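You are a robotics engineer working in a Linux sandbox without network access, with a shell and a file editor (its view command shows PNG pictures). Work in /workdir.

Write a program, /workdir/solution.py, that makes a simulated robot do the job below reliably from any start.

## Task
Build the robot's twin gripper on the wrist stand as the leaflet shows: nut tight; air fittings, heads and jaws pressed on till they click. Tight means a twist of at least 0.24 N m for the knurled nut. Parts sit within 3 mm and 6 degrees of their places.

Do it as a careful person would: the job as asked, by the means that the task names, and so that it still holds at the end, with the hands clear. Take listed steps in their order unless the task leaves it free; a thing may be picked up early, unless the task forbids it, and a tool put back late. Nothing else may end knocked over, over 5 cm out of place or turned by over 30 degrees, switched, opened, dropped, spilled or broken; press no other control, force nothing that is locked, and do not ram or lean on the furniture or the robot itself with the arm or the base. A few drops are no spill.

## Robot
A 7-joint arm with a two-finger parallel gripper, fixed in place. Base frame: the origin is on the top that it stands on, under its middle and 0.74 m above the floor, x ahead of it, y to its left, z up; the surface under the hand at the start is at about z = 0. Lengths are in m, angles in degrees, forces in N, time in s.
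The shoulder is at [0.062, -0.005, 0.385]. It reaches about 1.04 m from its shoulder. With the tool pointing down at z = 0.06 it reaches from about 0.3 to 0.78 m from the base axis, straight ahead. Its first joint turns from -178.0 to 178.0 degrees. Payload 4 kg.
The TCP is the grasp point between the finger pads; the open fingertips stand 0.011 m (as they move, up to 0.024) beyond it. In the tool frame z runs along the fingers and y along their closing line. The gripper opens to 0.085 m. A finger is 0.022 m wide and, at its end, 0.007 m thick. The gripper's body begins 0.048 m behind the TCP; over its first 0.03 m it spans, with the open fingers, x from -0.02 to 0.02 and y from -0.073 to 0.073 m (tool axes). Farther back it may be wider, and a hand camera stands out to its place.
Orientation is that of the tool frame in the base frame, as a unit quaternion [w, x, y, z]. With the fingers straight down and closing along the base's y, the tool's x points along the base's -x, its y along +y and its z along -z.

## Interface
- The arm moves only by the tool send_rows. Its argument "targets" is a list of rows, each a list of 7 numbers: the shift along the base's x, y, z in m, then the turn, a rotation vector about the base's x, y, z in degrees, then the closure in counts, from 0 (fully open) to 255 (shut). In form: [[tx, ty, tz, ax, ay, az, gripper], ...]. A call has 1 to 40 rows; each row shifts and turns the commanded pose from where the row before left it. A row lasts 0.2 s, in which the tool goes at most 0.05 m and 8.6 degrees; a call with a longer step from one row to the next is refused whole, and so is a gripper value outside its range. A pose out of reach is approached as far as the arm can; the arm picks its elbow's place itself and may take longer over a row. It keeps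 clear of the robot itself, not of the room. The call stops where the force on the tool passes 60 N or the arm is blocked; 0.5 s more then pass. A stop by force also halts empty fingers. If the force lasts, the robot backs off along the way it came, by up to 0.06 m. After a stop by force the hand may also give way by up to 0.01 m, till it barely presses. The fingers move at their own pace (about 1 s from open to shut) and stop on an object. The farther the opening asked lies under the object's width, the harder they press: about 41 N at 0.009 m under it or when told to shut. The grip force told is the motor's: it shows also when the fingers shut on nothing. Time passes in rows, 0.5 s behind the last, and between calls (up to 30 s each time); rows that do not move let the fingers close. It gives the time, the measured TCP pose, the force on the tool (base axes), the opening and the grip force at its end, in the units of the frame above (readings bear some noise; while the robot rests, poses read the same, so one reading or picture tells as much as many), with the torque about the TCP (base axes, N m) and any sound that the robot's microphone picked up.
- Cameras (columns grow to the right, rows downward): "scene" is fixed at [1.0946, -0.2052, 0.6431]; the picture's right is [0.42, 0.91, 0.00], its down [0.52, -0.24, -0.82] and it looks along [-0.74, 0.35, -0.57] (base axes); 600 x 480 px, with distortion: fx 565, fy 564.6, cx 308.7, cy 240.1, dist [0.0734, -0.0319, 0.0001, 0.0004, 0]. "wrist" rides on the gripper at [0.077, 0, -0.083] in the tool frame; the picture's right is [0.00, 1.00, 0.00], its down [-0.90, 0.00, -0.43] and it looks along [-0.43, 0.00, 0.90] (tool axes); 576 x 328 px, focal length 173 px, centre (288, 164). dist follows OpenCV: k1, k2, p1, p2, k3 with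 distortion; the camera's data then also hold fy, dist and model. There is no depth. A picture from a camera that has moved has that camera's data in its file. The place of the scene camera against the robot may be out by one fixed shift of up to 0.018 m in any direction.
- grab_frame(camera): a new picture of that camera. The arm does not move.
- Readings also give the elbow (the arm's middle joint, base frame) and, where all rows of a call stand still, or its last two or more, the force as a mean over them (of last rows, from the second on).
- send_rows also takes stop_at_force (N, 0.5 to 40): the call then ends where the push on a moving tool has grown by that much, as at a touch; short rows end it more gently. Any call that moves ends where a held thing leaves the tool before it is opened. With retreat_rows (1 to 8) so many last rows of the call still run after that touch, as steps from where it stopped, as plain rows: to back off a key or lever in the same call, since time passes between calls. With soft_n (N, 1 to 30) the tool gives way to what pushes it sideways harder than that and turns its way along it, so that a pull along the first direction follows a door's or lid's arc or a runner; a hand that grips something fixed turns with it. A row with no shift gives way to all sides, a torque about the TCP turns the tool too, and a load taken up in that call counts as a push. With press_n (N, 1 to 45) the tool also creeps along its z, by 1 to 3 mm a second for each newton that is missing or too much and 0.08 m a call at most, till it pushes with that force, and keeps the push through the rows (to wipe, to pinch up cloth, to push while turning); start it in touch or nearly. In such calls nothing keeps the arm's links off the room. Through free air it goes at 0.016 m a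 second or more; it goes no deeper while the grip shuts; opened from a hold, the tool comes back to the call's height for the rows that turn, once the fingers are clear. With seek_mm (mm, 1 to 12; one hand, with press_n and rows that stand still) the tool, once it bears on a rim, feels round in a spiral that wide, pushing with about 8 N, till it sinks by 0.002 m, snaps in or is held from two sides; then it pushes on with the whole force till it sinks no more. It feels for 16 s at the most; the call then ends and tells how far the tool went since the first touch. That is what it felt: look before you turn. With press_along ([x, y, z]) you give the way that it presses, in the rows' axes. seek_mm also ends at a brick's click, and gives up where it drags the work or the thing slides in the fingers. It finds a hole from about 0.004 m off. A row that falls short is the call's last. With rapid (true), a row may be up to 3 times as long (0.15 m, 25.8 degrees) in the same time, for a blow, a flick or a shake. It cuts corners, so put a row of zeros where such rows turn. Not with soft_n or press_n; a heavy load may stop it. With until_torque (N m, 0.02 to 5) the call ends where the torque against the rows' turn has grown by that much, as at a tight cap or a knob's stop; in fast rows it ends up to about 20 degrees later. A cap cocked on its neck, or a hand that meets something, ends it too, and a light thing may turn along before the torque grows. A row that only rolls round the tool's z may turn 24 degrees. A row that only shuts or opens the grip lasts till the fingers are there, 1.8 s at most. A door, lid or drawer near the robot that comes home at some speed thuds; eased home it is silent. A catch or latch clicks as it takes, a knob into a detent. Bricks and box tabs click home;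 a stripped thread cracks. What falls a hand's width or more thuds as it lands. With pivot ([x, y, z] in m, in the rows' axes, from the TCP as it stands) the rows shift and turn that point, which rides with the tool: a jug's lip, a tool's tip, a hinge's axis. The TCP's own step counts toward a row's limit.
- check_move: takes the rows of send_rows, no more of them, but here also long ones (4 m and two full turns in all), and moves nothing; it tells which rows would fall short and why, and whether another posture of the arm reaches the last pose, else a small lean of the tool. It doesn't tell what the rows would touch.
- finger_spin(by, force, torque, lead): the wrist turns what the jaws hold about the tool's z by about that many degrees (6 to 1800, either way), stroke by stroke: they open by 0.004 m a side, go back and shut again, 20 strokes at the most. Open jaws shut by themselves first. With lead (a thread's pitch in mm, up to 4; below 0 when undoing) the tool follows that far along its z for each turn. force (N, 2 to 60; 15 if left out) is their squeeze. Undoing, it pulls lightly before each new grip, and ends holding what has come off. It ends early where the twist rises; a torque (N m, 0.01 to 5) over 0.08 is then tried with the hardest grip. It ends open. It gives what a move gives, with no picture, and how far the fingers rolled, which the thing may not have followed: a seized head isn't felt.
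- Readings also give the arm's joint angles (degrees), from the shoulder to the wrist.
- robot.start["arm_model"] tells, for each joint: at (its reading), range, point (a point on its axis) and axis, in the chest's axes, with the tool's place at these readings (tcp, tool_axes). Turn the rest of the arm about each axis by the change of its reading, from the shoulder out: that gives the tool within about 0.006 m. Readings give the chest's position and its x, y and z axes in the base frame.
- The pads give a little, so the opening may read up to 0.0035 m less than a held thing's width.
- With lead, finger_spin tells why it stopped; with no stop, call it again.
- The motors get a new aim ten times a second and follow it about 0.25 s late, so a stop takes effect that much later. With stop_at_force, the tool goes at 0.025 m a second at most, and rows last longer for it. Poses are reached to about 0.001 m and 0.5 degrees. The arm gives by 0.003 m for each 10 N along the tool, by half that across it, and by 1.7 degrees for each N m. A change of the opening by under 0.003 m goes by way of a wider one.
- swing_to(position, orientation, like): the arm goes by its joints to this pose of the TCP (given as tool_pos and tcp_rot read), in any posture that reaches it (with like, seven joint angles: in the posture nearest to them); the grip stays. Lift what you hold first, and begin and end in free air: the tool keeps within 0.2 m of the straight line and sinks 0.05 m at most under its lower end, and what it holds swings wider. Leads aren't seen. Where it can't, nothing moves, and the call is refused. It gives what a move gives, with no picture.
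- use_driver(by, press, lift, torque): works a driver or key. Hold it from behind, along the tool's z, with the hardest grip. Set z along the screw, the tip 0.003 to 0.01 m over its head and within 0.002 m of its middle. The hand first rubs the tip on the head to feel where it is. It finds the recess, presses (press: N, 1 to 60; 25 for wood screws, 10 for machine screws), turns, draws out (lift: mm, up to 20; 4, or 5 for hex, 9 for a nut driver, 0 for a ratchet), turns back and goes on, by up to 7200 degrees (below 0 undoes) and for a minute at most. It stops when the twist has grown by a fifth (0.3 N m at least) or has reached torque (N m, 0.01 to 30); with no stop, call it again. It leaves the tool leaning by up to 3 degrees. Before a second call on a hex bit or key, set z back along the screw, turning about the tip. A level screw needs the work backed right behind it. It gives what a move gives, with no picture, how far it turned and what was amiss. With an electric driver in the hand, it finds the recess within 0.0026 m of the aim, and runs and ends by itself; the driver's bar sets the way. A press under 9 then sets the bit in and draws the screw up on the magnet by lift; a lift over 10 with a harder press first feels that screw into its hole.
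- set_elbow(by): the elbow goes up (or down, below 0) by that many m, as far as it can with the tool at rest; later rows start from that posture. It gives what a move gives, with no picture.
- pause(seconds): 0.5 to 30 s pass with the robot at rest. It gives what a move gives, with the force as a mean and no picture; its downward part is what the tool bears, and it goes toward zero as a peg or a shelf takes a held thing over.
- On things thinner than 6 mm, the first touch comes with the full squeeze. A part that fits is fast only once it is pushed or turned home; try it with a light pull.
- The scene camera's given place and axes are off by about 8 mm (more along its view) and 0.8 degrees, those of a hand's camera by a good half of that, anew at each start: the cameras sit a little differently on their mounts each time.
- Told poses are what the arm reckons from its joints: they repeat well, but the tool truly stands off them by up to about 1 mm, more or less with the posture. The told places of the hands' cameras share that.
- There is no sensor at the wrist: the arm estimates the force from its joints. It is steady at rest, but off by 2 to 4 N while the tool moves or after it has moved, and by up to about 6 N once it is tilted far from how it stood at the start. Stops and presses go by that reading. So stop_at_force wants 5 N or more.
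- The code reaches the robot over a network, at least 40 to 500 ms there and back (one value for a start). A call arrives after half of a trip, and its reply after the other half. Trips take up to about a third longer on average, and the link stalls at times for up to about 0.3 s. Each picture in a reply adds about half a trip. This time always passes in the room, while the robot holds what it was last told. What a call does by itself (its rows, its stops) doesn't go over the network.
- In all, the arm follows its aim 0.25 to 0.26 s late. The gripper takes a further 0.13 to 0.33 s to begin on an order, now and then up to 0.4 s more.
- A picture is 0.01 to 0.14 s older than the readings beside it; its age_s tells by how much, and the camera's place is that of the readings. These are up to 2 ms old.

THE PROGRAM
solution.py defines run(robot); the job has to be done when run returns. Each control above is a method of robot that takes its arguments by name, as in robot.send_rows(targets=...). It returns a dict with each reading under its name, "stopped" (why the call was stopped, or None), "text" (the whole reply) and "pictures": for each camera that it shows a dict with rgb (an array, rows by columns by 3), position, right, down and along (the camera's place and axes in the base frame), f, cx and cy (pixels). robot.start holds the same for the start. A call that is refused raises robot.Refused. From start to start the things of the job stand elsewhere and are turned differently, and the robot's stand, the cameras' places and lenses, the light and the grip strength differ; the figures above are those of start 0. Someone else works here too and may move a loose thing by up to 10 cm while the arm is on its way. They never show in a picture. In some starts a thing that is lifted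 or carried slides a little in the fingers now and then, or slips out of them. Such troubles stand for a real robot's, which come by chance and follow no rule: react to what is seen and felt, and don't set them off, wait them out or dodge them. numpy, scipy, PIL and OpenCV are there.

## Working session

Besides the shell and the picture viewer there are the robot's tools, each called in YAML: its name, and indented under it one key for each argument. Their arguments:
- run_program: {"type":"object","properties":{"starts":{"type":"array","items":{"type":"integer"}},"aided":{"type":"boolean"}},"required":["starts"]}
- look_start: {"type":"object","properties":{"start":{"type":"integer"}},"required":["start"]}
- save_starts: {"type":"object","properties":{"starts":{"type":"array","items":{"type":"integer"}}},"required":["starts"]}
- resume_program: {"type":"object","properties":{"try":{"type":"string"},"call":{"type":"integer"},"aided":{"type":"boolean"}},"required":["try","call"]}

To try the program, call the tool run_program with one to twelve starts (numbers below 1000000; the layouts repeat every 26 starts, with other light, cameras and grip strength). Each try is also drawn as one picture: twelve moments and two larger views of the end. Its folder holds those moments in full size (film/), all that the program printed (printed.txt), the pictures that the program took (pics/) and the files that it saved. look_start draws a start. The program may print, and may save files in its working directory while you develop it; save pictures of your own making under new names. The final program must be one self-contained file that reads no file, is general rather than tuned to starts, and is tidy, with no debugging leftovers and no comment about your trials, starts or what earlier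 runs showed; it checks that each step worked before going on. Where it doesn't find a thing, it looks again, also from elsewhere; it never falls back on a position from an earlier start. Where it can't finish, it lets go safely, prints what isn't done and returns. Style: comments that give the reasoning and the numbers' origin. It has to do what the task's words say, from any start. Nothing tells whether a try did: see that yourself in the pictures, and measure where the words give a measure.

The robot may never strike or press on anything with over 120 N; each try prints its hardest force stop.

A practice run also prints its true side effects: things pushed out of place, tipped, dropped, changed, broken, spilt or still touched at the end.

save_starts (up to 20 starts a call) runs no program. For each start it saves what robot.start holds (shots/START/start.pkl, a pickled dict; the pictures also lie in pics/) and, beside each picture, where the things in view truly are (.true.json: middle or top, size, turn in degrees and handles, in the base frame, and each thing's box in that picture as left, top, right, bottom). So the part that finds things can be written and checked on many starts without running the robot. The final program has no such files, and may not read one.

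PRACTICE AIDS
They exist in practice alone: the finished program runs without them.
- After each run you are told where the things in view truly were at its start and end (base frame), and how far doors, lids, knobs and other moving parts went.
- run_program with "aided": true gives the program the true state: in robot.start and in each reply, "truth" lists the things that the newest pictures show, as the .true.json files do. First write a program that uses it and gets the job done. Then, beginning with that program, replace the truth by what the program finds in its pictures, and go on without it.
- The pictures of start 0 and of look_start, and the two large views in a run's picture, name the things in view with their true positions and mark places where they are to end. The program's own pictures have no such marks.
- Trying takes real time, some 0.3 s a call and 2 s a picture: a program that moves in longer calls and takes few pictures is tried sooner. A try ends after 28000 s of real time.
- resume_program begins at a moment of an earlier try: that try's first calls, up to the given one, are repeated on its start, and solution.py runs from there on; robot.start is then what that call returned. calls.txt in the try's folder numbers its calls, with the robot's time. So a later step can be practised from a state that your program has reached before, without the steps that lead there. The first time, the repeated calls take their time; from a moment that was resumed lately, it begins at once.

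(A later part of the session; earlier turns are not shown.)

```bash
cd /workdir; cat src/10_geometry.py src/15_colours.py src/20_shapes.py
```

```text
"""Builds the twin gripper on the wrist stand, in the order of the leaflet.

Everything on the table is known by its shape alone. The hand camera finds each
thing by its colours, then fits its edges. The same shapes serve to plan grasps
and paths that touch nothing else. Every step is checked by what the robot
feels, hears and sees; a part that has been moved or has slipped out is looked
for again, stood up if need be, and fitted anew.

Lengths are in m and angles in degrees, except that shapes are written in mm.
Poses are 4 x 4 matrices.
"""
import contextlib
import copy
import itertools
import operator
from dataclasses import dataclass, field
from functools import cached_property, lru_cache, partial

import cv2
import numpy as np
from scipy.spatial import ConvexHull
from scipy.spatial.distance import cdist
from scipy.spatial.transform import Rotation

MM = 0.001
UP = np.array([0.0, 0.0, 1.0])
norm = np.linalg.norm
first = operator.itemgetter(0)


class Trouble(Exception):
    """Something went wrong that another try may mend; the message says what."""


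class Stuck(Exception):
    """There is no way to go on; the message says why."""


# ---------------------------------------------------------------- geometry

def shift(x=0.0, y=0.0, z=0.0):
    pose = np.eye(4)
    pose[:3, 3] = x, y, z
    return pose


def turn(axis, degrees):
    i, j = {"x": (1, 2), "y": (2, 0), "z": (0, 1)}[axis]
    cos, sin = np.cos(np.radians(degrees)), np.sin(np.radians(degrees))
    pose = np.eye(4)
    pose[i, i], pose[i, j], pose[j, i], pose[j, j] = cos, -sin, sin, cos
    return pose


def twist(offset, rotation_vector):
    pose = shift(*offset)
    pose[:3, :3] = cv2.Rodrigues(np.radians(np.array(rotation_vector, float)))[0]
    return pose


def inverse(pose):
    back = np.eye(4)
    back[:3, :3] = pose[:3, :3].T
    back[:3, 3] = -pose[:3, 3] @ pose[:3, :3]
    return back


def moved(pose, points):
    return points @ pose[:3, :3].T + pose[:3, 3]


def step_between(a, b):
    """The shift and the rotation vector, both in base axes, from pose a to pose b."""
    rotation = Rotation.from_matrix(b[:3, :3] @ a[:3, :3].T)
    return b[:3, 3] - a[:3, 3], rotation.as_rotvec(degrees=True)


def nudged(pose, offset, rotation_vector=(0, 0, 0)):
    """The pose shifted, and turned about its own origin, in base axes."""
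    result = twist(pose[:3, 3] + offset, rotation_vector)
    result[:3, :3] = result[:3, :3] @ pose[:3, :3]
    return result


def alike(a, b, distance, degrees):
    """Whether two poses are within this distance and this angle of each other."""
    offset, rotation = step_between(a, b)
    return norm(offset) < distance and norm(rotation) < degrees


def bearing(vector):
    return np.degrees(np.arctan2(vector[1], vector[0]))


def wrapped(degrees):
    return (degrees + 180) % 360 - 180


def angle_of(cosine):
    return np.degrees(np.arccos(np.clip(cosine, -1, 1)))


# ----------------------------------------------------------------- colours

# A colour is log(red/green), log(blue/green) and log(brightness), each less the table's,
# which cancels the light and the camera's cast. Each entry is (mean, spread), measured on
# pictures of the things: first for faces that look up, then for those that look sideways
# and pick up the table's green. The dowels' sides mirror it outright.
STEEL_TOP = (0.2, 0.17, 0.25), (0.035, 0.03, 0.4)
MATERIALS = {
    "steel": (STEEL_TOP, ((0.1, 0.1, -0.35), (0.09, 0.08, 0.35))),
    "mirror": (STEEL_TOP, ((0.0, 0.03, -0.38), (0.05, 0.035, 0.2))),
    "black": (((0.19, 0.2, -0.7), (0.05, 0.05, 0.35)), ((-0.01, 0.06, -1.4), (0.09, 0.08, 0.42))),
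    "white": (((0.22, 0.11, 0.6), (0.03, 0.025, 0.25)), ((0.19, 0.07, 0.05), (0.04, 0.03, 0.35))),
    "paper": (((0.25, 0.08, 0.45), (0.03, 0.025, 0.3)), ((0.23, 0.07, 0.1), (0.05, 0.04, 0.45))),
    "brass": (((0.42, -0.72, -0.1), (0.08, 0.28, 0.45)), ((0.22, -0.7, -0.7), (0.11, 0.32, 0.3))),
    "teal": (((-0.36, 0.02, -0.05), (0.2, 0.05, 0.2)), ((-0.15, -0.12, -0.4), (0.2, 0.2, 0.28))),
    "blue": (((-0.1, 0.62, -0.3), (0.17, 0.2, 0.35)), ((-0.29, 0.65, -0.8), (0.15, 0.2, 0.32))),
    "orange": (((0.75, -0.35, -0.2), (0.18, 0.3, 0.35)), ((0.75, -0.55, -0.7), (0.2, 0.3, 0.35))),
    "hole": (((0.15, 0.05, -1.0), (0.2, 0.4, 0.7)),) * 2,
}
BRASS_GLINT = (0.26, -0.1, 0.75), (0.06, 0.15, 0.15)        # where it mirrors a lamp
# The table itself, by share of its area: lit, in shadow, and under a lamp's glare.
TABLE_COLOURS = ((0.72, (0, 0, 0), (0.022, 0.018, 0.12)),
                 (0.22, (-0.01, 0, -0.45), (0.03, 0.025, 0.33)),
                 (0.06, (0.04, 0.03, 0.15), (0.03, 0.025, 0.15)))
ODD_COLOUR = 0.02       # the density of anything else: a share of 0.3 over the whole range
# Colours are looked up in bins, which are finest near the table's own tint.
TINTS = 0.1 * np.sinh(np.linspace(-3.3, 3.3, 49))
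SHADES = np.linspace(-2.4, 1.2, 25)


def colour_densities():
    """How likely each bin (columns) is for each surface (rows), on a part and behind one.

    The rows go by material, sideways and then upward; the last one is the table's.
    """
    bins = np.stack(np.meshgrid(TINTS, TINTS, SHADES, indexing="ij"), -1).reshape(-1, 3)

    def density(mean, spread, shadow=0):
        return (np.exp(-(((bins - mean + (0, 0, shadow)) / spread) ** 2).sum(1) / 2)
                / np.prod(spread) / (2 * np.pi) ** 1.5)

    def rows(shadow):
        return np.array([upward * density(*top, shadow) + (1 - upward) * density(*side, shadow)
                         + 0.05 * (name == "brass" and upward > 0.5) * density(*BRASS_GLINT)
                         for name, (top, side) in MATERIALS.items() for upward in (0.25, 0.85)])

    table = sum(share * density(*colour) for share, *colour in TABLE_COLOURS)
    lit = rows(0)
    return np.float32(lit), np.float32(np.vstack([0.7 * lit + 0.3 * rows(0.9), table]))


ON_PART, BEHIND_PART = colour_densities()
TABLE_ROW = len(ON_PART)


def colour_bins(image):
    """Each pixel's colour bin (0: unknown), the table's brightness, and a mask of bare table."""
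    logs = np.log(image + 6)        # the 6 calms the grain of dark pixels
    red, blue, shade = logs[..., 0] - logs[..., 1], logs[..., 2] - logs[..., 1], logs.mean(2)
    # Under every cast the table is greener than this, and nothing else of any size is.
    green = (red < -0.1) & (blue < 0.03) & (red + blue < -0.25) & (image[..., 1] > 20)
    if green.mean() < 0.005:
        return np.zeros(green.shape, np.uint16), float(image.mean()), green
    red, blue = red - np.median(red[green]), blue - np.median(blue[green])
    bare = green & (np.hypot(red, blue) < 0.06)
    # The arm casts wide soft shadows, so brightness is judged against the table nearby.
    sums = np.dstack([bare * shade, bare]).astype(np.float32)[::4, ::4]
    sums = cv2.GaussianBlur(sums, (0, 0), 8) + np.float32([np.median(shade[green]), 1]) / 50
    shade = shade - cv2.resize(sums[..., 0] / sums[..., 1], shade.shape[::-1])
    index = [np.searchsorted((marks[1:] + marks[:-1]) / 2, values)
             for marks, values in ((TINTS, red), (TINTS, blue), (SHADES, shade))]
    bins = np.ravel_multi_index(index, (len(TINTS), len(TINTS), len(SHADES)))
    return bins.astype(np.uint16), float(np.median(image[..., 1][green])), bare


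# ------------------------------------------------------------------ shapes

class Solid:
    """A union of convex pieces, each given by its corners in mm."""

    def __init__(self, pieces):
        self.hulls = [ConvexHull(np.array(piece) * MM) for piece in pieces]
        faces = [np.unique(hull.equations.round(7), axis=0) for hull in self.hulls]
        self.planes = np.vstack(faces).astype(np.float32)
        self.first = np.cumsum([0] + [len(f) for f in faces[:-1]])
        self.corners = np.vstack([hull.points for hull in self.hulls])
        self.middle = (self.corners.min(0) + self.corners.max(0)) / 2
        self.radius = norm(self.corners - self.middle, axis=1).max()

    def heights(self, points):
        """How far each point (columns) lies above each face (rows)."""
        return self.planes[:, :3] @ points.T.astype(np.float32) + self.planes[:, 3:]

    def gaps(self, points):
        """Distance of each point from each piece: below 0 inside, too small near corners."""
        return np.maximum.reduceat(self.heights(points), self.first)

    def hides(self, points, eye):
        """Whether the line from each point to the eye runs through a piece."""
        # The pieces are shrunk a little, so that a face doesn't hide its own points.
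        start = self.heights(points) + 0.3 * MM
        fall = start - (self.heights(eye[None]) + 0.3 * MM)
        crossing = start / np.where(np.abs(fall) < 1e-9, 1e-9, fall)
        enter = np.maximum.reduceat(np.where(fall > -1e-9, crossing, 0), self.first)
        leave = np.minimum.reduceat(np.where(fall <= -1e-9, crossing, 1), self.first)
        return (np.maximum(enter, 0) < np.minimum(leave, 1)).any(0)


class Shape(Solid):
    """A solid of (material, corners) pieces, with points every `step` mm on faces and edges."""

    def __init__(self, pieces, step):
        super().__init__([corners for _, corners in pieces])
        self.step = step * MM
        self.made_of = [list(MATERIALS).index(material) for material, _ in pieces]
        faces, edges = [], []
        for index, hull in enumerate(self.hulls):
            points, normals = self._face_points(hull)
            bare = self.gaps(points + 0.05 * MM * normals).min(0) > 0
            material = np.full(len(points), self.made_of[index])
            faces.append([a[bare] for a in (points, normals, material)])
            samples = self._edge_points(hull)
            gaps = self.gaps(samples[0])
            gaps[index] = 1
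            # Where two pieces of one material meet, the seam doesn't show.
            alike = np.equal(self.made_of, self.made_of[index])
            bare = (gaps > np.where(alike, 0.02 * MM, -0.02 * MM)[:, None]).all(0)
            edges.append([a[bare] for a in samples])
        self.skin, self.normals, self.materials = map(np.concatenate, zip(*faces))
        self.edges, self.runs, self.flanks = map(np.concatenate, zip(*edges))
        self.sharp = (self.flanks[:, 0] * self.flanks[:, 1]).sum(1) < np.cos(np.radians(25))
        self.cloud = np.vstack([self.skin, self.edges[self.sharp]])

    def _face_points(self, hull):
        a, b, c = hull.points[hull.simplices].transpose(1, 0, 2)
        areas = np.cumsum(norm(np.cross(b - a, c - a), axis=1) / 2)
        count = np.arange(0.5, areas[-1] / self.step ** 2)
        which = np.searchsorted(areas, count * self.step ** 2)
        # Multiples of these two numbers (the R2 sequence) cover a square evenly.
        uv = count[:, None] * [0.7548777, 0.5698403] % 1
        uv = np.where(uv.sum(1, keepdims=True) > 1, 1 - uv, uv)
        points = a[which] + uv[:, :1] * (b - a)[which] + uv[:, 1:] * (c - a)[which]
        return points, hull.equations[which, :3]

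    def _edge_points(self, hull):
        """Points on the edges, the piece of edge each stands for, and both faces' normals."""
        samples = []
        for face, corner in itertools.product(range(len(hull.simplices)), range(3)):
            other = hull.neighbors[face, corner]
            flanks = hull.equations[[face, other], :3]
            if other > face and flanks[0] @ flanks[1] < 0.9999:
                a, b = hull.points[np.delete(hull.simplices[face], corner)]
                count = max(1, round(norm(b - a) / self.step))
                samples += [(a + (b - a) * (i + 0.5) / count, (b - a) / count, flanks)
                            for i in range(count)]
        return [np.array(column) for column in zip(*samples)]

    def outline(self, eye):
        """Indices of the edge points that show from the eye: creases and silhouettes."""
        facing = ((eye - self.edges)[:, None] * self.flanks).sum(2) > 0
        shown = np.flatnonzero((facing[:, 0] != facing[:, 1]) | (self.sharp & facing[:, 0]))
        return shown[~self.hides(self.edges[shown], eye)]


def prism(outline, bottom, top):
    return [(x, y, z) for x, y in outline for z in (bottom, top)]


def block(length, width, bottom, top, x=0, y=0, cut=0):
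    """An upright box whose four upright edges are cut off by `cut`."""
    a, b = length / 2, width / 2
    quarter = {(a - cut, b), (a, b - cut)}
    return prism([(x + i * u, y + j * v) for u, v in quarter
                  for i in (-1, 1) for j in (-1, 1)], bottom, top)


def lathe(*profile, x=0, y=0, sides=24):
    """A turned piece from its (radius, height) profile."""
    angles = np.arange(sides) * 2 * np.pi / sides
    return [(x + r * np.cos(a), y + r * np.sin(a), z) for r, z in profile for a in angles]


def bore(radius, height, x=0, y=0):
    """The mouth of a hole: a disc that barely stands out of the face it lies in."""
    return "hole", lathe((radius, height - 0.1), (radius, height + 0.1), x=x, y=y, sides=16)


def tenon(length, width, bottom, top, chamfer, x=0, y=0):
    return "steel", (block(length, width, bottom, top - chamfer, x, y)
                     + block(length - 2 * chamfer, width - 2 * chamfer, bottom, top, x, y))


# All sizes below were measured by fitting these shapes to close pictures of
# the things. Each origin is the middle of the underside.

def stand_shape():
    """The big dowel hole, and so the blue side, lies toward -x."""
    return Shape([("steel", block(130, 110, 0, 10, cut=12)),
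                  ("steel", lathe((33, 10), (33, 42))),
                  ("steel", lathe((46.6, 42), (46.6, 60), sides=48)),
                  ("steel", lathe((5, 60), (5, 95), (4, 96))),
                  ("paper", block(60, 12, 9.9, 10.1, y=-46)),
                  bore(9.1, 60, x=-31), bore(7, 60, x=31)]
                 + [piece for x in (-50, 50) for y in (-40, 40) for piece in (
                     ("steel", lathe((4.8, 10), (4.8, 13), x=x, y=y, sides=16)),
                     bore(2.4, 13, x, y))], 4)


def leaflet_shape():
    """A card that leans back over its foot; it is read from -y."""
    return Shape([("paper", [(x, y, z) for x in (-210, 210)
                             for y, z in ((-96, 2), (-92, 0), (50, 265), (54, 263))]),
                  ("paper", block(420, 186, 0, 3, y=3))], 8)


def holder_shape():
    return Shape([("paper", block(194, 50, 0, 16, cut=5))], 5)


def dowel_shape(radius):
    return Shape([("mirror", lathe((radius - 1.25, 0), (radius, 1.25),
                                   (radius, 30.75), (radius - 1.25, 32)))], 1.5)


def bar_shape():
    pieces = [("steel", block(254, 44, 0, 12, cut=6))]
    for colour, x in (("blue", -69.6), ("orange", 69.6)):
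        pieces += [(colour, block(42.4, 44.2, -0.1, 12.1, x)),
                   tenon(16, 28, 12, 21, 2, np.sign(x) * 69)]
    holes = ((4.15, -113), (8.2, -31), (5.45, 0), (6.2, 31), (4.15, 113))
    return Shape(pieces + [bore(radius, 12, x) for radius, x in holes], 3)


def washer_shape():
    return Shape([("black", lathe((14.6, 0), (14.6, 10))), bore(6, 0), bore(6, 10)], 2)


def nut_shape():
    return Shape([("brass", lathe((10, 0), (10, 9))), ("brass", lathe((17.5, 9), (17.5, 22))),
                  bore(5.4, 0), bore(5.4, 22)], 2)


def fitting_shape():
    """Stem, hexagon (taken as round, as its turn doesn't matter), barrel and cap."""
    return Shape([("brass", lathe((3, 0), (3, 11))), ("brass", lathe((8.2, 11), (8.2, 21.6))),
                  ("brass", lathe((7, 21.6), (7, 33))), ("teal", lathe((7.6, 33), (7.6, 37))),
                  bore(2.9, 37)], 1.5)


def head_shape(colour):
    pieces = [(colour, block(42, 84, 0, 31, cut=3) + block(42, 82, 0, 32, cut=3)),
              ("black", block(22.8, 76, 32, 34)), ("hole", block(17, 29, -0.1, 0.1))]
    for y in (-28, 28):
        pieces += [("steel", block(28, 24, 34, 44.2, y=y)), tenon(14, 8.3, 44.2, 55, 1.3, y=y)]
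    return Shape(pieces, 2.5)


def jaw_shape(colour):
    """A foot and, above it, two wedges that leave a vee on either side."""
    wedge = [(0, 4.4), (10.4, 9), (14, 9), (14, -9), (10.4, -9), (0, -4.4)]
    return Shape([(colour, block(28, 18, 0, 18)), ("hole", block(15, 9, -0.1, 0.1))]
                 + [(colour, prism([(side * x, y) for x, y in wedge], 18, 44))
                    for side in (-1, 1)], 2)


def mount_shape():
    """What carries the arm, in the base frame: pedestal, plate, the arm's foot and a post."""
    return Shape([("black", lathe((110, 0), (110, 70))),
                  ("black", block(220, 347, 68, 102, 10, 42.5)),
                  ("white", lathe((52, 100), (52, 400), x=60)),
                  ("black", lathe((46, 100), (46, 112), x=-60, y=160)),
                  ("blue", lathe((30, 100), (30, 900), x=-60, y=160))], 8)


def fingertip(opening):
    """How far the fingertips stand beyond the TCP: each swings on a link 57.1 mm long."""
    return 0.011 + np.sqrt(0.0571 ** 2 - (opening / 2 - 0.0049) ** 2) - 0.0435


@lru_cache(maxsize=None)
def _hand(opening, whole):
    half, tip = opening / 2, fingertip(opening * MM) / MM
    swing = np.arctan2(44, 37) - np.arctan2(tip + 32.5, half - 4.9)
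    knuckle = 30.6 + 32 * np.cos(-0.19 - swing), -83.5 + 32 * np.sin(-0.19 - swing)
    # Outlines of one finger in the tool's y and z, each with its half width in x.
    finger = [(11, [(half, tip), (half + 7, tip), (half + 11, tip - 10), (half + 13, tip - 37.5),
                    (half, tip - 37.5)]),
              (13.5, [(half + 1, tip - 37), (half + 14, tip - 37), (half + 31, tip - 47),
                      (half + 31, tip - 57), (half + 1, tip - 50)]),
              (19.5, [(half + 2, tip - 39), (half + 13, tip - 39), (half + 31, tip - 52),
                      (knuckle[0] + 8, knuckle[1] + 4), (knuckle[0] + 8, knuckle[1] - 8),
                      (20, -92), (7, -77)])]
    pieces = [[(x, side * y, z) for y, z in outline for x in (-depth, depth)]
              for side in (-1, 1) for depth, outline in finger]
    pieces.append(block(76, 76, -90, -60, cut=16))             # palm
    if whole:
        pieces += [lathe((46, -330), (46, -85), sides=8),      # gripper body and wrist
                   block(74, 36, -128, -82, x=67),             # hand camera
                   block(50, 100, -175, -132, x=58),           # the arm's own camera
                   block(30, 40, -132, -83, x=-44)]            # plug
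    return Shape([("black", piece) for piece in pieces], 12) if whole else Solid(pieces)


def hand(opening, whole=True):
    """The hand in the tool frame, from the given sizes and from pictures of it.

    Unless whole, only as much of it as the hand camera sees.
    """
    return _hand(int(round(opening / MM)), whole)
```

```bash
cd /workdir; cat src/30_vision.py src/35_things.py
```

```text
# ---------------------------------------------------------------- pictures

# The hand camera as the task gives it; it is tilted by 25.5 degrees toward the fingers.
CAMERA_MOUNT = shift(0.077, 0, -0.084) @ turn("y", -25.5) @ turn("z", 90)


class Camera:
    """Where the hand camera sits on the tool; calibrated anew at each start."""

    def __init__(self):
        self.mount = CAMERA_MOUNT


class View:
    """A picture of the hand camera, with the tool's pose and opening at that moment."""

    def __init__(self, picture, camera, tool, opening):
        self.camera, self.tool, self.opening = camera, tool, opening
        self.focal = picture["f"]
        self.centre = np.array([picture["cx"], picture["cy"]]) - 0.5   # as an array index
        self.size = np.array(picture["rgb"].shape[1::-1])
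        self.image = cv2.GaussianBlur(picture["rgb"].astype(np.float32), (0, 0), 0.6)
        self.colours, self.brightness, self.bare = colour_bins(self.image)

    @property
    def pose(self):
        return self.tool @ self.camera.mount

    def imagined_at(self, tool):
        """The same view from another tool pose, to tell what would be in sight there."""
        view = copy.copy(self)
        view.tool = tool
        return view

    def pixels(self, points):
        """Where points in the camera's frame show; those behind it land far outside."""
        return self.focal * points[..., :2] / np.maximum(points[..., 2:], 1e-4) + self.centre

    def cover(self, solid, pose):
        """The rows and columns that each piece of a solid covers."""
        to_camera = inverse(self.pose) @ pose
        for hull in solid.hulls:
            corners = moved(to_camera, hull.points)
            if corners[:, 2].min() < 0.01:
                # Cut off what is behind the camera, along lines between the corners.
                steps = np.linspace(0, 1, 12)[:, None, None, None]
                corners = (corners + steps * (corners[:, None] - corners)).reshape(-1, 3)
                corners = corners[corners[:, 2] > 0.01]
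            pixels = np.rint(self.pixels(corners)).astype(np.int32)
            low = np.maximum(pixels.min(0, initial=9999), 0)
            size = np.minimum(pixels.max(0, initial=-1) + 1, self.size) - low
            mask = np.zeros(np.maximum(size[::-1], 0), np.uint8)
            if mask.size:
                cv2.fillConvexPoly(mask, cv2.convexHull(np.int32(pixels - low)), 1)
            yield rows + low[1], columns + low[0]

    def paint(self, mask, solid, pose, value):
        for where in self.cover(solid, pose):
            mask[where] = value

    def render(self, labels, depth, shape, pose):
        """Draws a shape where it is nearest. A label is a piece's number * 32 + a colour row."""
        to_camera, number = inverse(self.pose) @ pose, labels.max() // 32
        for planes, material, (rows, columns) in zip(np.split(shape.planes, shape.first[1:]),
                                                     shape.made_of, self.cover(shape, pose)):
            number += 1
            turned = planes @ inverse(to_camera)
            front = turned[:, 3] > 0
            if len(rows) and front.any():
                rays = np.column_stack([columns, rows, rows]) - np.append(self.centre, 0)
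                rays[:, 2] = self.focal
                # A ray enters a convex piece where it has crossed the last face that fronts it.
                entries = turned[front, 3] / np.maximum(rays @ -turned[front, :3].T, 1e-6)
                upward = (planes[front, :3] @ pose[2, :3] > 0.45)[entries.argmax(1)]
                distance = entries.max(1) * self.focal
                nearest = distance < depth[rows, columns]
                where = rows[nearest], columns[nearest]
                labels[where] = number * 32 + 2 * material + upward[nearest]
                depth[where] = distance[nearest]

    @cached_property
    def busy(self):
        """Pixels near a change in brightness that is steeper than a shadow's (12% a pixel)."""
        slopes = np.gradient(np.log(self.image.mean(2) + 6))
        return cv2.dilate(np.uint8(np.hypot(*slopes) > 0.12), np.ones((3, 3))) > 0

    def find_edges(self, pixels, normals, reach):
        """The offset along each normal to the best edge within reach, and its contrast."""
        offsets = np.arange(-reach - 1, reach + 1.01, 0.25)
        lines = pixels[:, None] + offsets[:, None] * normals[:, None]
        sideways = normals[:, None, ::-1] * [-0.7, 0.7]
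        profiles = sum(cv2.remap(self.image, (lines + k * sideways).astype(np.float32), None,
                                 cv2.INTER_CUBIC) for k in (-1, 0, 1)) / 3
        slope = norm(profiles[:, 4:] - profiles[:, :-4], axis=2) / self.brightness
        before, here, after = slope[:, :-2], slope[:, 1:-1], slope[:, 2:]
        offsets = offsets[3:-3]
        merit = here * ((here > before) & (here >= after)) * np.exp(-(offsets / reach) ** 2)
        best = np.arange(len(pixels)), merit.argmax(1)
        bend = np.minimum(before[best] - 2 * here[best] + after[best], -1e-9)
        offset = offsets[best[1]] + 0.125 * (before[best] - after[best]) / bend
        contrast = here[best] * (merit[best] > 0)
        return offset * (contrast > 0), contrast


class Evidence:
    """A view, set against what it would show if there were nothing but the known things."""

    def __init__(self, view, table, things):
        self.view = view
        labels = np.zeros(view.colours.shape, np.uint16)
        self.depth = np.full(labels.shape, np.inf, np.float32)
        view.paint(labels, table, np.eye(4), 32 + TABLE_ROW)
        # The leaflet shows all the parts' colours, so like the robot it tells nothing (label 0).
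        for thing in things:
            if thing.kind in (LEAFLET, MOUNT):
                view.paint(labels, thing.kind.shape, thing.pose, 0)
            else:
                view.render(labels, self.depth, thing.kind.shape, thing.pose)
        view.paint(labels, hand(view.opening, whole=False), view.tool, 0)
        square = np.ones((5, 5))
        self.telling = ((cv2.erode(labels, square) == cv2.dilate(labels, square))
                        & (labels > 0) & (view.colours > 0))
        # Steel on steel has no colour of its own, but it breaks up a face that should be plain.
        self.rival = (BEHIND_PART[labels % 32, view.colours]
                      * ~(view.busy & (labels % 2 == 1)) + ODD_COLOUR)
        self.foreign = self.telling & (self.rival < 2 * ODD_COLOUR)

    def locate(self, points):
        """Row and column of points in the base frame, and whether these pixels tell of them."""
        points = moved(np.float32(inverse(self.view.pose)), points)
        pixels = np.rint(self.view.pixels(points)).astype(int)
        kept = np.clip(pixels, 2, self.view.size - 3)
        where = kept[..., 1], kept[..., 0]
        return where, ((pixels == kept).all(-1) & self.telling[where]
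                       & (points[..., 2] < self.depth[where] + 3 * MM))


@dataclass
class Sighting:
    """A shape in a view. `place` turns the unknowns into its pose in the camera's frame."""
    view: View
    shape: Shape
    place: callable
    others: list        # (solid, pose in the base frame) of all that may hide it

    def edge_points(self, unknowns):
        """Indices of the shape's edge points that should show in the picture."""
        place = self.place(unknowns)
        shown = self.shape.outline(inverse(place)[:3, 3])
        points = moved(place, self.shape.edges[shown])
        pixels = self.view.pixels(points)
        free = ((pixels > 4) & (pixels < self.view.size - 5)).all(1)
        fingers = hand(self.view.opening, whole=False), self.view.tool
        sight = place[:3, :3] @ self.shape.middle + place[:3, 3]
        for solid, pose in self.others + [fingers]:
            back = inverse(pose) @ self.view.pose
            middle = moved(inverse(back), solid.middle)
            nearest = np.clip(middle @ sight / (sight @ sight), 0, 1) * sight
            if free.any() and norm(middle - nearest) < solid.radius + self.shape.radius:
                free[free] = ~solid.hides(moved(back, points[free]), back[:3, 3])
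        return shown[free]


def fit_edges(sightings, spread, reaches):
    """Finds the unknowns that lay the shapes' edges on those in the pictures.

    The unknowns start at 0 and are expected within `spread`. Each round looks for edges
    within the next of `reaches` (pixels). Returns the unknowns and the share of the
    shapes' edges that the pictures bear out.
    """
    spread = np.array(spread, float)
    scaled, borne_out = np.zeros(len(spread)), 0.0
    for reach in reaches:
        slopes, misses, shares, contrasts = [], [], [], []
        for sighting in sightings:
            unknowns, view, shape = scaled * spread, sighting.view, sighting.shape
            shown = sighting.edge_points(unknowns)
            if len(shown) == 0:
                continue
            points, place = shape.edges[shown], sighting.place(unknowns)
            pixels = view.pixels(moved(place, points))
            runs = view.pixels(moved(place, points + shape.runs[shown])) - pixels
            lengths = norm(runs, axis=1) + 1e-9
            normals = runs[:, ::-1] * [-1, 1] / lengths[:, None]
            miss, contrast = view.find_edges(pixels, normals, reach)
            # Points nearer than 2 pixels tell the same; grain alone gives a contrast of 0.03.
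            share = np.minimum(lengths / 2, 1)
            shares.append(share)
            contrasts.append(contrast)
            misses.append(miss)
            slopes.append(np.column_stack([
                ((view.pixels(moved(sighting.place(unknowns + step), points)) - pixels)
                 * normals).sum(1) * 100 for step in np.diag(spread / 100)]))
        if not misses:
            return scaled * spread, 0.0
        slope, miss, share, contrast = map(np.concatenate, (slopes, misses, shares, contrasts))
        weight = share * np.clip((contrast - 0.035) / 0.1, 0, 1)
        change, noise = np.zeros(len(spread)), max(reach / 4, 0.4)
        for _ in range(6):
            # Cauchy weights: shadows and chamfers give edges that aren't in the shapes.
            trust = weight / (noise ** 2 + (miss - slope @ change) ** 2) / 4
            change = np.linalg.solve((slope.T * trust) @ slope + np.eye(len(spread)),
                                     (slope.T * trust) @ miss - scaled)
        scaled = scaled + change
        met = (contrast > 0.05) & (np.abs(miss - slope @ change) < 0.8)
        borne_out = share[met].sum() / share.sum()
    return scaled * spread, borne_out


def match_colours(shape, poses, evidence, count):
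    """How well the shape's colours agree with the evidence, for each of the poses.

    `count` points of the surface are tried. Returns three sums over pixels: the agreement
    (-1 to 1 for each), the area that could be judged, and the area that faces the cameras.
    """
    chosen = np.linspace(0, len(shape.skin) - 1, count).astype(int)
    patch = shape.step ** 2 * len(shape.skin) / count
    axes = np.float32(poses[:, :3, :3].transpose(0, 2, 1))
    points = np.float32(shape.skin[chosen] @ axes + poses[:, None, :3, 3])
    normals = np.float32(shape.normals[chosen]) @ axes
    rows = 2 * shape.materials[chosen] + (normals[..., 2] > 0.45)
    sums = np.zeros((3, len(poses)))
    for one in evidence:
        rays = np.float32(one.view.pose[:3, 3]) - points
        area = (np.maximum(np.einsum("pnk,pnk->pn", rays, normals), 0)
                * np.einsum("pnk,pnk->pn", rays, rays) ** -1.5 * patch * one.view.focal ** 2)
        where, seen = one.locate(points)
        own, rival = ON_PART[rows, one.view.colours[where]], one.rival[where]
        agreement = seen * (own - rival) / (own + rival)
        # In front of a thing of a like colour, a pixel can't be judged.
        judged = np.where(np.isinf(one.depth[where]), seen, np.abs(agreement))
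        sums += [(area * factor).sum(1) for factor in (agreement, judged, 1)]
    return sums


def spill_over(shape, pose, evidence):
    """The share of the pixels around the shape that are foreign: high if it's part of more."""
    around = []
    for one in evidence:
        mask = np.zeros(one.telling.shape, np.uint8)
        one.view.paint(mask, shape, pose, 1)
        ring = cv2.dilate(mask, np.ones((11, 11))) > cv2.dilate(mask, np.ones((5, 5)))
        around.append(one.foreign[ring & one.telling])
    around = np.concatenate(around)
    return around.sum() / (len(around) + 1)


# ------------------------------------------------------------------ things

@dataclass(eq=False)
class Grip:
    """A way to hold a part. In the grip's own frame the pads close along y, on the z axis."""
    frame: np.ndarray       # in the part's frame
    width: float            # in mm, like the heights
    low: float              # the stretch of the axis that the pads can bear on
    high: float
    cost: float = 0         # how much worse than the best way it holds
    free_below: float = -99     # the fingers stay above this height, where the part is wider


def end_grips(length, reach, rolls=(0,)):
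    """Grips by the two ends. They can't stand a fallen part up, but get it out of a corner."""
    return tuple(Grip(shift(z=length / 2 * MM) @ turn("z", roll) @ turn("x", side),
                      length, -reach, reach) for side in (90, -90) for roll in rolls)


@dataclass(eq=False)
class Kind:
    name: str
    shape: Shape
    period: int                 # it looks the same after this turn; 15 stands for round
    grips: tuple = ()
    falls: tuple = ()           # (axis, degrees) of the other ways it can come to lie
    reversible: bool = False    # whether it is the same upside down
    clicks: bool = False
    paired: bool = False        # two go on loose and are then pressed home together
    sunk: float = 0             # mm: how much of it the fingers must leave free at its seat
    lead_in: float = 0          # mm: how far above its seat it first meets the assembly
    top: float = 0              # mm: the height at which the fingertips can press on it
    straddle: float = 0         # mm: their opening for that, to span a stud, a rail or a pair
    askew: float = 0            # their turn for that, from closing across the bar

    def lying(self, attitude):
        """Its pose when turned so and touching the table, with its middle over 0."""
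        x, y, _ = moved(attitude, self.shape.middle)
        return shift(-x, -y, -moved(attitude, self.shape.corners)[:, 2].min()) @ attitude

    def rests(self):
        """The ways it can rest on the table, upright first."""
        return [self.lying(turn(axis, degrees)) for axis, degrees in (("x", 0),) + self.falls]

    def attitudes(self):
        """All the ways it can be tipped, some 20 degrees apart."""
        result = []
        for tilt in range(0, 91 if self.reversible else 181, 18):
            count = np.ceil(np.sin(np.radians(tilt)) * self.period / 22.5 + 0.01)
            result += [self.lying(turn("y", tilt) @ turn("z", roll))
                       for roll in np.arange(count) * self.period / count]
        return result

    @property
    def end_for_end(self):
        return shift(z=2 * self.shape.middle[2]) @ turn("y", 180)

    def is_upright(self, pose):
        return (abs(pose[2, 2]) if self.reversible else pose[2, 2]) > 0.5

    def lies_flat(self, pose):
        return np.abs(pose[2, :3]).max() > 0.9999 and moved(pose, self.shape.corners)[:, 2].min() < MM

    def rolled_level(self, pose):
        """For a round kind, the same pose with its y level."""
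        return pose @ turn("z", bearing(pose[2]) * (self.period == 15))

    def mistakable(self, pose):
        """A pose, and others that differ from it in their edges more than in their colours."""
        result = [pose]
        if self.period == 180 and self.shape.radius < 0.03:
            result += [pose @ turn("z", degrees) for degrees in (45, 90, 135)
                       if abs(pose[2, 2]) > 0.9]
        if abs(pose[2, 2]) < 0.9 and not self.reversible:
            result.append(pose @ self.end_for_end)
        return result

    def twins(self, reversed_too=False):
        """The motions that map it onto itself."""
        turns = [turn("z", degrees) for degrees in range(0, 360, self.period)]
        if reversed_too and self.reversible:
            turns += [self.end_for_end @ one for one in turns]
        return turns


@dataclass(eq=False)
class Thing:
    kind: Kind
    pose: np.ndarray = None     # None while it isn't known
    base: Kind = None           # what it goes onto
    seat: np.ndarray = None     # where it belongs, in the stand's frame
    seated: bool = False
    done: bool = False          # seated, fast and checked
    attempts: int = 0
    last_seen: np.ndarray = None
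    tries: list = field(default_factory=list)       # tool poses from which a grasp failed

    @property
    def middle(self):
        return moved(self.pose, self.kind.shape.middle)


SIDE, END, OVER = ("y", 90), ("x", 90), ("y", 180)
ALONG_X, ALONG_Y = turn("z", -90), np.eye(4)        # the closing line, in the part's frame
LEAFLET = Kind("leaflet", leaflet_shape(), 360)
STAND = Kind("wrist stand", stand_shape(), 180)
HOLDER = Kind("dowel holder", holder_shape(), 180)
MOUNT = Kind("robot's mount", mount_shape(), 360)
THICK_DOWEL, THIN_DOWEL = (
    Kind(name, dowel_shape(width / 2), 15,
         (Grip(ALONG_Y, width, 1.5, 30.5), end_grips(32, width / 2 - 1)[0]), (SIDE,),
         reversible=True, sunk=13, lead_in=13, top=32)
    for name, width in (("thick dowel", 16), ("thin dowel", 12)))
BAR = Kind("carrier bar", bar_shape(), 360,
           tuple(Grip(shift(offset * MM) @ turn("z", side), 44, 0, 12, abs(offset) / 15)
                 for side in (0, 180) for offset in (0, 20, -20, 40, -40, 70, -70, 105, -105)),
           (("x", 180),), lead_in=36, top=12, straddle=18)
WASHER = Kind("thick washer", washer_shape(), 15, (Grip(ALONG_Y, 30, 0, 10), end_grips(10, 14)[0]),
              (SIDE,), reversible=True, lead_in=24, top=10, straddle=18)
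NUT = Kind("knurled nut", nut_shape(), 15, (Grip(ALONG_Y, 35.5, 9, 22), *end_grips(22, 10)),
           (SIDE, OVER), sunk=6, lead_in=5, top=22, straddle=18)
# The fingers close on a fitting's cap or on its hexagon, which is 15 to 18 mm across.
FITTING = Kind("air fitting", fitting_shape(), 15,
               (Grip(ALONG_Y, 16.5, 22, 37), *end_grips(37, 3)), (SIDE, OVER),
               clicks=True, sunk=11, lead_in=10, top=37)
BLUE_HEAD, ORANGE_HEAD = (
    Kind(colour + " gripper head", head_shape(colour), 180,
         (Grip(ALONG_X, 42, 4, 31), Grip(ALONG_Y, 64.3, 45, 54, cost=8, free_below=45.5)),
         (SIDE, END, OVER), clicks=True, sunk=16, lead_in=9, top=32, straddle=31, askew=90)
    for colour in ("blue", "orange"))
# The jaws stand out beyond the bar's sides, so a push on just one levers their head's catch open.
BLACK_JAW, WHITE_JAW = (
    Kind(colour + " vee jaw", jaw_shape(colour), 180,
         (Grip(ALONG_X, 28, 12, 43), Grip(ALONG_Y, 18, 2, 18, cost=1),
          *(Grip(shift(x * MM), 18, 2, 43, cost=3) for x in (-12, 12)), *end_grips(44, 8, (0, 90))),
         (END, SIDE, OVER), clicks=True, paired=True, lead_in=11, top=44, straddle=49)
    for colour in ("black", "white"))

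# The leaflet's steps: each part, what it goes onto, and its seat in the stand's frame (mm, from
# the shapes and from where the parts come to rest). The nut's is where it meets the thread.
STEPS = [(kind, base, shift(x * MM, y * MM, z * MM)) for kind, base, x, y, z in (
    (THICK_DOWEL, STAND, -31, 0, 47), (THIN_DOWEL, STAND, 31, 0, 47), (BAR, STAND, 0, 0, 60),
    (WASHER, BAR, 0, 0, 72), (NUT, BAR, 0, 0, 91),
    (FITTING, BAR, -113, 0, 62), (FITTING, BAR, 113, 0, 62),
    (BLUE_HEAD, BAR, -69, 0, 72), (ORANGE_HEAD, BAR, 69, 0, 72),
    (BLACK_JAW, BLUE_HEAD, -69, -28, 116), (BLACK_JAW, BLUE_HEAD, -69, 28, 116),
    (WHITE_JAW, ORANGE_HEAD, 69, -28, 116), (WHITE_JAW, ORANGE_HEAD, 69, 28, 116))]
NUT_TRAVEL = 0.009      # six turns of its thread take it down onto the washer
NUT_PITCH = 1.5         # mm
NUT_TORQUE = 0.3        # N m: a quarter over what the task asks
```

```bash
cd /workdir; cat src/50_world.py
```

```text
# ------------------------------------------------------------------- world

MAP_RANGE = 1.3         # maps of the table go this far from the robot


def inside(polygon, points):
    """How far the points lie inside a convex outline, given by its sides' equations."""
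    return -(points[..., :2] @ polygon[:, :2].T + polygon[:, 2]).max(-1)


def table_points(bare, focal, centre, pose):
    """Where the bare table of a picture lies, as far out as the arm can get."""
    solid = cv2.erode(bare.astype(np.uint8), np.ones((9, 9), np.uint8))
    rows, columns = np.nonzero(solid[::4, ::4])
    rays = np.column_stack([(4 * np.column_stack([columns, rows]) - centre) / focal,
                            np.ones(len(rows))]) @ pose[:3, :3].T
    rays = rays[rays[:, 2] < -0.3 * norm(rays, axis=1)]
    points = (pose[:3, 3] - rays * pose[2, 3] / rays[:, 2:])[:, :2]
    return points[norm(points, axis=1) < MAP_RANGE]


def table_grid(table, step):
    """Points of the table's top within the arm's reach, a step apart."""
    marks = np.arange(-1.1, 1.1, step)
    points = np.stack(np.meshgrid(marks, marks, [0.0]), -1).reshape(-1, 3)
    points = points[norm(points[:, :2] - SHOULDER[:2], axis=1) < 1.04]
    return points[inside(table, points) > 0]


def grid_cells(points, size):
    """Row and column of points in a map of the table with cells of this size."""
    index = np.clip(np.rint((points[..., :2] + MAP_RANGE) / size), 0, 2 * MAP_RANGE / size - 1)
    return tuple(np.moveaxis(index.astype(int), -1, 0))


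def ground_map(things, ceiling):
    """How high these things stand, in cells of 2 mm, without what begins above a ceiling."""
    heights = np.zeros((round(MAP_RANGE / MM),) * 2, np.float32)
    pieces = [moved(thing.pose, hull.points) for thing in things for hull in thing.kind.shape.hulls]
    for corners in sorted(pieces, key=lambda corners: corners[:, 2].max()):
        if corners[:, 2].min() < ceiling:
            outline = np.int32(np.column_stack(grid_cells(corners, 2 * MM)[::-1]))
            cv2.fillConvexPoly(heights, cv2.convexHull(outline), corners[:, 2].max())
    return heights


def strangers(evidence, points):
    """Those of the points just above which the pictures show something not yet known."""
    found = np.zeros(len(points), bool)
    # Of a dowel only the top differs from the table, so two heights are tried.
    for height in (0.010, 0.031):
        raised, votes, total = points + [0, 0, height], 0, 1e-9
        for one in evidence:
            where, seen = one.locate(raised)
            weight = seen / ((raised - one.view.pose[:3, 3]) ** 2).sum(1) ** 2
            votes, total = votes + weight * one.foreign[where], total + weight
        found |= votes / total > 0.55
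    return points[found]


def guesses(kind, attitudes, seeds, evidence, ground=None, samples=60):
    """Poses of a kind over the seeds, one for each place, in the order that its colours suit.

    It is tried at any yaw in each of the attitudes: on the table, or else let down onto a
    map of the ground, and then free to tip as well. At first only a few samples of its
    surface are compared.
    """
    shape, free = kind.shape, float(ground is not None)
    sizes = np.sort(np.ptp(shape.corners, axis=0))
    step = np.clip(sizes[1] / 4, 0.003, 0.025)
    swing = np.clip(np.degrees(step / sizes[2]) * 3, 18 * free, 30)
    seeds = seeds[np.unique(np.rint(seeds[:, :2] / step), axis=0, return_index=True)[1]]

    def ranked(poses, count, keep):
        scores = np.concatenate([match_colours(shape, batch, evidence, count)[0]
                                 for batch in np.array_split(poses, len(poses) // 2000 + 1)])
        return poses[np.argsort(-scores)[:np.clip((scores > 5).sum(), 1, keep)]]

    def spread(attitude):
        period = kind.period if abs(attitude[2, 2]) > 0.99 else 360
        for yaw in np.arange(0, period, swing):
            poses = np.tile(turn("z", yaw) @ attitude, (len(seeds), 1, 1))
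            poses[:, :2, 3] += seeds[:, :2]
            if free:
                points = moved(turn("z", yaw) @ attitude, shape.skin[::len(shape.skin) // 100])
                under = ground[grid_cells(points + seeds[:, None], 2 * MM)]
                poses[:, 2, 3] += np.maximum((under - points[:, 2]).max(1), 0)
            yield poses

    poses = np.vstack([ranked(np.vstack(list(spread(attitude))), samples, 2000 // len(attitudes))
                       for attitude in attitudes])
    poses = ranked(poses, 3 * samples, 2000)
    random = np.random.default_rng(0)
    while len(poses):
        # Each guess is bettered by trying small motions at random, on a shrinking scale.
        best = poses[0]
        for scale in (1, 0.7, 0.5, 0.3, 0.2, 0.1):
            motions = random.normal(0, scale, (50, 6)) * [1, 1, free, free, free, 1]
            middle = moved(best, shape.middle)
            trials = [twist(middle + motion[:3] * step, motion[3:] * swing) @ shift(*-middle) @ best
                      for motion in motions]
            best = ranked(np.array([best] + trials), 5 * samples, 1)[0]
        yield best
        apart = norm(((poses - poses[0]) @ np.append(shape.middle, 1))[:, :3], axis=1)
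        unlike = np.abs(poses[:, :3, 2] @ poses[0, :3, 2]) < 0.8
        poses = poses[(apart > max(shape.radius, 0.03)) | (unlike & bool(free))]


class World:
    """What is known of the table and the things on it, and the pictures it rests on."""

    def __init__(self):
        self.camera = Camera()
        self.views = []
        self.table_corners, self.table = np.zeros((0, 2)), None
        self.wall = None
        self.leaflet, self.stand, self.holder = Thing(LEAFLET), Thing(STAND), Thing(HOLDER)
        self.parts = [Thing(kind, None, base, seat) for kind, base, seat in STEPS]
        self.mount = Thing(MOUNT, np.eye(4))
        self.things = [self.mount, self.leaflet, self.stand, self.holder, *self.parts]

    def imagined(self):
        """A copy in which things can be moved about."""
        world = copy.copy(self)
        world.things = [copy.copy(thing) for thing in self.things]
        world.parts = world.things[-len(self.parts):]
        return world

    def known(self, *but):
        return [thing for thing in self.things if thing.pose is not None and thing not in but]

    def missing(self):
        return [thing for thing in self.things if thing.pose is None]

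    def seat_of(self, part):
        return self.stand.pose @ part.seat

    def base_of(self, part):
        return next(thing for thing in self.things if thing.kind is part.base)

    def is_next(self, part):
        """Whether all the steps before this part's are done."""
        return all(other.done for other in self.parts[:self.parts.index(part)])

    def hides(self, part, eye):
        """Whether anything is between a part and the eye."""
        return any(other.kind.shape.hides(moved(inverse(other.pose), part.middle[None]),
                                          moved(inverse(other.pose), eye))[0]
                   for other in self.known(part))

    def forget(self, thing):
        """The thing isn't where it was, and the pictures so far would mislead."""
        thing.last_seen, thing.pose = thing.middle, None
        thing.seated = thing.done = False
        self.views = []

    def widen_table(self, points):
        points = np.vstack([self.table_corners, points])
        if len(points) > 3:
            hull = ConvexHull(points)
            self.table_corners, self.table = points[hull.vertices], hull.equations

    def add_view(self, view):
        """Takes a view in; a loose thing that it shows to be gone is forgotten."""
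        self.widen_table(table_points(view.bare, view.focal, view.centre, view.pose))

        def contradicts(evidence):
            agreement, judged, facing = match_colours(thing.kind.shape, thing.pose[None],
                                                      [evidence], 200)[:, 0]
            return judged > max(60, facing / 2) and agreement < 0

        # The first test is quick, but takes no account of what may hide the thing.
        rough = self.evidence(view, *self.things)
        for thing in (self.holder, *self.parts):
            if (thing.pose is not None and not thing.seated and contradicts(rough)
                    and contradicts(self.evidence(view, thing))):
                self.forget(thing)
        self.views = self.views[-23:] + [view]

    def evidence(self, view, *but):
        return Evidence(view, Solid([prism(self.table_corners / MM, -1, 0)]), self.known(*but))

    def sightings(self, thing, views, place):
        """The thing in these views, for fit_edges; `place` turns unknowns into its pose."""
        others = [(other.kind.shape, other.pose) for other in self.known(thing)]
        return [Sighting(view, thing.kind.shape,
                         lambda x, back=inverse(view.pose): back @ place(x), others)
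                for view in views]

    def refit(self, thing, pose, views, reaches, doubt=0.004, free=False):
        """The pose moved to fit the edges, and the share that fits. Unless free, it stays level."""
        middle = moved(pose, thing.kind.shape.middle)
        swing = np.degrees(doubt / thing.kind.shape.radius)
        spread = np.repeat([doubt, swing], 3)
        axes = np.eye(6) if free else np.eye(6)[[0, 1, 5]]

        def place(x):
            return twist(middle + x @ axes[:, :3], x @ axes[:, 3:]) @ shift(*-middle) @ pose

        unknowns, share = fit_edges(self.sightings(thing, views, place), axes @ spread, reaches)
        return place(unknowns), share

    def recognise(self, things, fallen=False):
        """Looks for these things on the table in the pictures at hand, upright unless fallen."""
        seeds, found = table_grid(self.table, 0.003), {}
        while wanted := {thing.kind: thing for thing in things[::-1] if thing.pose is None}:
            evidence = [self.evidence(view) for view in self.views[-9:]]
            seeds = strangers(evidence, seeds)
            if not len(seeds):
                return
            # Guesses are kept from round to round, but all are made anew before giving up.
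            if not any(score > 0 for score, _ in found.values()):
                found = {}
            for kind in wanted.keys() - found.keys():
                poses = [pose for rest in kind.rests()[:None if fallen else 1]
                         for pose in itertools.islice(guesses(kind, [rest], seeds, evidence), 3)]
                poses = [other for pose in poses for other in kind.mistakable(pose)]
                found[kind] = self.best_of(wanted[kind], poses, evidence)
            # What explains the most pixels goes first: a small shape can hide in a big thing.
            best = wanted[max(found, key=lambda kind: found[kind][0])]
            score, pose = found.pop(best.kind)
            if score <= 0:
                return
            best.pose = pose
            found = {kind: (score, pose) for kind, (score, pose) in found.items()
                     if norm(moved(pose, kind.shape.middle) - best.middle)
                     > kind.shape.radius + best.kind.shape.radius + 0.02}

    def recognise_tumbled(self, part, place):
        """Looks around a place for a part that may have fallen onto or against other things."""
        kind = part.kind
        self.recognise([part] + self.missing(), fallen=True)
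        flat, part.pose = part.pose, None
        views = sorted(self.views, key=lambda view: norm(view.pose[:3, 3] - place))[:4]
        evidence = [self.evidence(view) for view in views]
        poses = [nudged(self.seat_of(part), UP * height * MM)
                 for height in range(0, kind.lead_in + 1, 5)]
        things = self.known(self.mount, self.leaflet)
        # It may lie beneath the stand's disc and the bar, which begin 42 mm up, or on top.
        for ceiling, lowest in ((0.04, 0), (1, 0.04)):
            ground = ground_map(things, ceiling)
            away = cv2.distanceTransform(np.uint8(ground <= lowest), cv2.DIST_L2, 3) * 2 * MM
            seeds = table_grid(self.table, 0.003)
            cells = grid_cells(seeds, 2 * MM)
            seeds[:, 2] = ground[cells]
            seeds = strangers(evidence, seeds[(away[cells] < kind.shape.radius)
                                              & (norm((seeds - place)[:, :2], axis=1) < 0.2)])
            if len(seeds):
                poses += [other for pose in itertools.islice(
                    guesses(kind, kind.attitudes(), seeds, evidence, ground), 6)
                          for other in kind.mistakable(pose)]
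        score, pose = self.best_of(part, poses, evidence, free=True)
        # A pose that is free to tip always fits a little better.
        if flat is not None and self.best_of(part, [flat], evidence)[0] >= 0.85 * score:
            part.pose = flat
        elif score > 0:
            part.pose = kind.rolled_level(pose)

    def oddest_place(self, but):
        """Where the most is seen that isn't accounted for, away from these places; or None."""
        points = strangers([self.evidence(view) for view in self.views],
                           table_grid(self.table, 0.005))
        points = points[cdist(points, np.reshape(but, (-1, 3)) * [1, 1, 0]).min(1, initial=1) > 0.08]
        return points[(cdist(points, points) < 0.015).sum(1).argmax()] if len(points) else None

    def best_of(self, thing, poses, evidence, free=False, least_share=0.6):
        """Fits guesses to the edges. Returns the best one's score, 0 if none holds, and pose."""
        return max((self.judge(thing, pose, evidence, free, least_share) for pose in poses),
                   key=lambda verdict: verdict[0])

    def judge(self, thing, pose, evidence, free, least_share):
        shape = thing.kind.shape
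        sums = np.array([match_colours(shape, pose[None], [one], 300)[:, 0] for one in evidence])
        if sums[:, 0].sum() < max(0.1 * sums[:, 1].sum(), 5):
            return 0, pose
        best = [evidence[i] for i in np.argsort(-sums[:, 1])[:4 if free else 2] if sums[i, 1] > 0]
        pose, share = self.refit(thing, pose, [one.view for one in best],
                                 (6, 4, 3, 2, 1.5) if free else (4, 2.5, 1.5), free=free)
        agreement, judged, _ = match_colours(shape, pose[None], evidence, 600)[:, 0]
        in_sight = (sums[:, 1] / sums[:, 2]).max()
        spill = spill_over(shape, pose, best)
        DEBUG(thing, pose, agreement, judged, share, in_sight, spill, self.overlap(thing, pose))
        # Right guesses meet over 0.7 of their edges and wrong ones about half. The two biggest
        # things are found before the camera is calibrated, when it is a few pixels off.
        if thing in (self.leaflet, self.stand):
            good = agreement > max(0.5 * judged, 2500) and share > 0.15 and spill < 0.4
        else:
            good = (agreement > max(0.25 * judged, 15) and share - spill / 2 > least_share
                    and in_sight > 0.25 and self.overlap(thing, pose) < 3 * MM)
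        return agreement * share * good, pose

    def overlap(self, thing, pose):
        """How deep a thing would be in the table or in others; over its seat it has room."""
        shape = thing.kind.shape
        points = moved(pose, shape.skin[::3])
        if thing.seat is not None and norm((pose - self.seat_of(thing))[:2, 3]) < 0.005:
            return 0
        return -min([points[:, 2].min()]
                    + [other.kind.shape.gaps(moved(inverse(other.pose), points)).min()
                       for other in self.known(thing, self.mount, self.leaflet)
                       if norm(other.middle - points[0]) < other.kind.shape.radius + 2 * shape.radius])

    def confirm(self, part, view):
        """Fits a part anew in a close view; failing that, looks for it all over the view."""
        if part.pose is not None:
            # One view tells where a part is on the table, but not how it leans on something.
            free = not part.kind.lies_flat(part.pose)
            views = self.views[-4:] if free else [view]
            evidence = [self.evidence(one, part) for one in views]
            _, judged, facing = match_colours(part.kind.shape, part.pose[None], evidence[-1:], 300)
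            if judged < 0.3 * facing:
                return      # it is hidden from here, so the grasp has to tell
            rough = self.refit(part, part.pose, views, (7, 4), free=free)[0]
            # Where it is expected, it needn't show as many edges as it takes to find it.
            score, pose = self.best_of(part, [part.pose, rough], evidence, free, least_share=0.4)
            if score > 0:
                part.pose = pose
                return
            self.forget(part)
            self.views = [view]
        self.recognise([part])

    def calibrate(self, views, reaches):
        """Fits the camera's place on the tool, and the stand's on the table, to its edges."""
        mount, pose = self.camera.mount, self.stand.pose

        def results(x):
            return mount @ twist(x[:3], x[3:6]), pose @ shift(x[6], x[7]) @ turn("z", x[8])

        def place(x, view):
            new_mount, new_pose = results(x)
            return inverse(view.tool @ new_mount) @ new_pose

        sightings = [Sighting(view, STAND.shape, partial(place, view=view), []) for view in views]
        # The task gives the camera's error as a good half of 8 mm and 0.8 degrees.
        unknowns, share = fit_edges(sightings, [0.005] * 3 + [0.5] * 3 + [0.008, 0.008, 2], reaches)
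        self.camera.mount, self.stand.pose = results(unknowns)
        return share

    def refit_best(self, thing, motions, views, reaches, doubt=0.004):
        """Refits a thing from several poses, and keeps the one that the edges bear out best."""
        thing.pose = max((self.refit(thing, thing.pose @ motion, views, reaches, doubt)
                          for motion in motions), key=lambda fit: fit[1])[0]

    def orient_stand(self, views):
        """Settles the stand's turn: its foot is nearly square, and its two holes nearly alike."""
        self.refit_best(self.stand, [turn("z", degrees) for degrees in range(0, 180, 10)],
                        views, (6, 3, 1.5))
        self.refit_best(self.stand, STAND.twins(), views, (1.5, 1.5))

    def find_leaflet(self):
        """Only its foot shows against the table, so its middle is sought well around that."""
        evidence = [self.evidence(view, self.leaflet) for view in self.views[-9:]]
        seeds = strangers(evidence, table_grid(self.table, 0.02))
        around = np.array(list(itertools.product((-0.08, 0, 0.08), (-0.08, 0, 0.08), (0,))))
        if len(seeds):
            poses = guesses(LEAFLET, LEAFLET.rests(), (seeds[:, None] + around).reshape(-1, 3),
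                            evidence, samples=200)
            poses = [self.refit(self.leaflet, pose, self.views, (12, 8), doubt=0.02)[0]
                     for pose in itertools.islice(poses, 3)]
            score, pose = self.best_of(self.leaflet, poses, evidence)
            if score > 0:
                self.leaflet.pose = pose
                self.place_wall()

    def place_wall(self):
        """The leaflet stands with its back to the wall, a good 20 mm from it."""
        # Its ends look much like the wall, so its colours leave it free to slide along.
        self.refit_best(self.leaflet, [shift(x) for x in np.linspace(-0.15, 0.15, 11)],
                        self.views, (12, 8, 4, 2), doubt=0.02)
        normal = self.leaflet.pose[:3, 1]
        self.wall = np.append(normal, -normal @ moved(self.leaflet.pose, np.array([0, 0.116, 0])))

    def clarity(self, view, points, hidden=True):
        """How likely a view is to give away a part at each of the points.

        The thin dowel is sure to be recognised from 0.3 m, and hardly from 0.6 m.
        """
        if hidden:
            seen = self.evidence(view).locate(points)[1]
        else:
            # The fingers reach up to about six tenths of the picture's height.
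            pixels = view.pixels(moved(inverse(view.pose), points))
            seen = ((pixels > 0) & (pixels < view.size * (1, 0.6))).all(1)
        return seen * np.interp(norm(points - view.pose[:3, 3], axis=1), (0.3, 0.7), (0.9, 0))

    def unexplored(self, things):
        """Points just above the table, and how much a look at each may help to find things."""
        points, interest = table_grid(self.table, 0.02), 0
        for thing in things:
            away = 0 if thing.last_seen is None else norm((points - thing.last_seen)[:, :2], axis=1)
            interest = interest + 0.02 + np.exp(-(away / 0.12) ** 2) * np.ones(len(points))
        # Something that shows but isn't recognised yet is worth a closer look.
        evidence = [self.evidence(view) for view in self.views[-9:]]
        unknown = strangers(evidence, table_grid(self.table, 0.005))
        interest[cdist(points, unknown).min(1, initial=1) < 0.015] *= 4
        points[:, 2] = 0.015
        for view in self.views:
            interest *= 1 - self.clarity(view, points)
        return points, interest


def DEBUG(*a): pass
```

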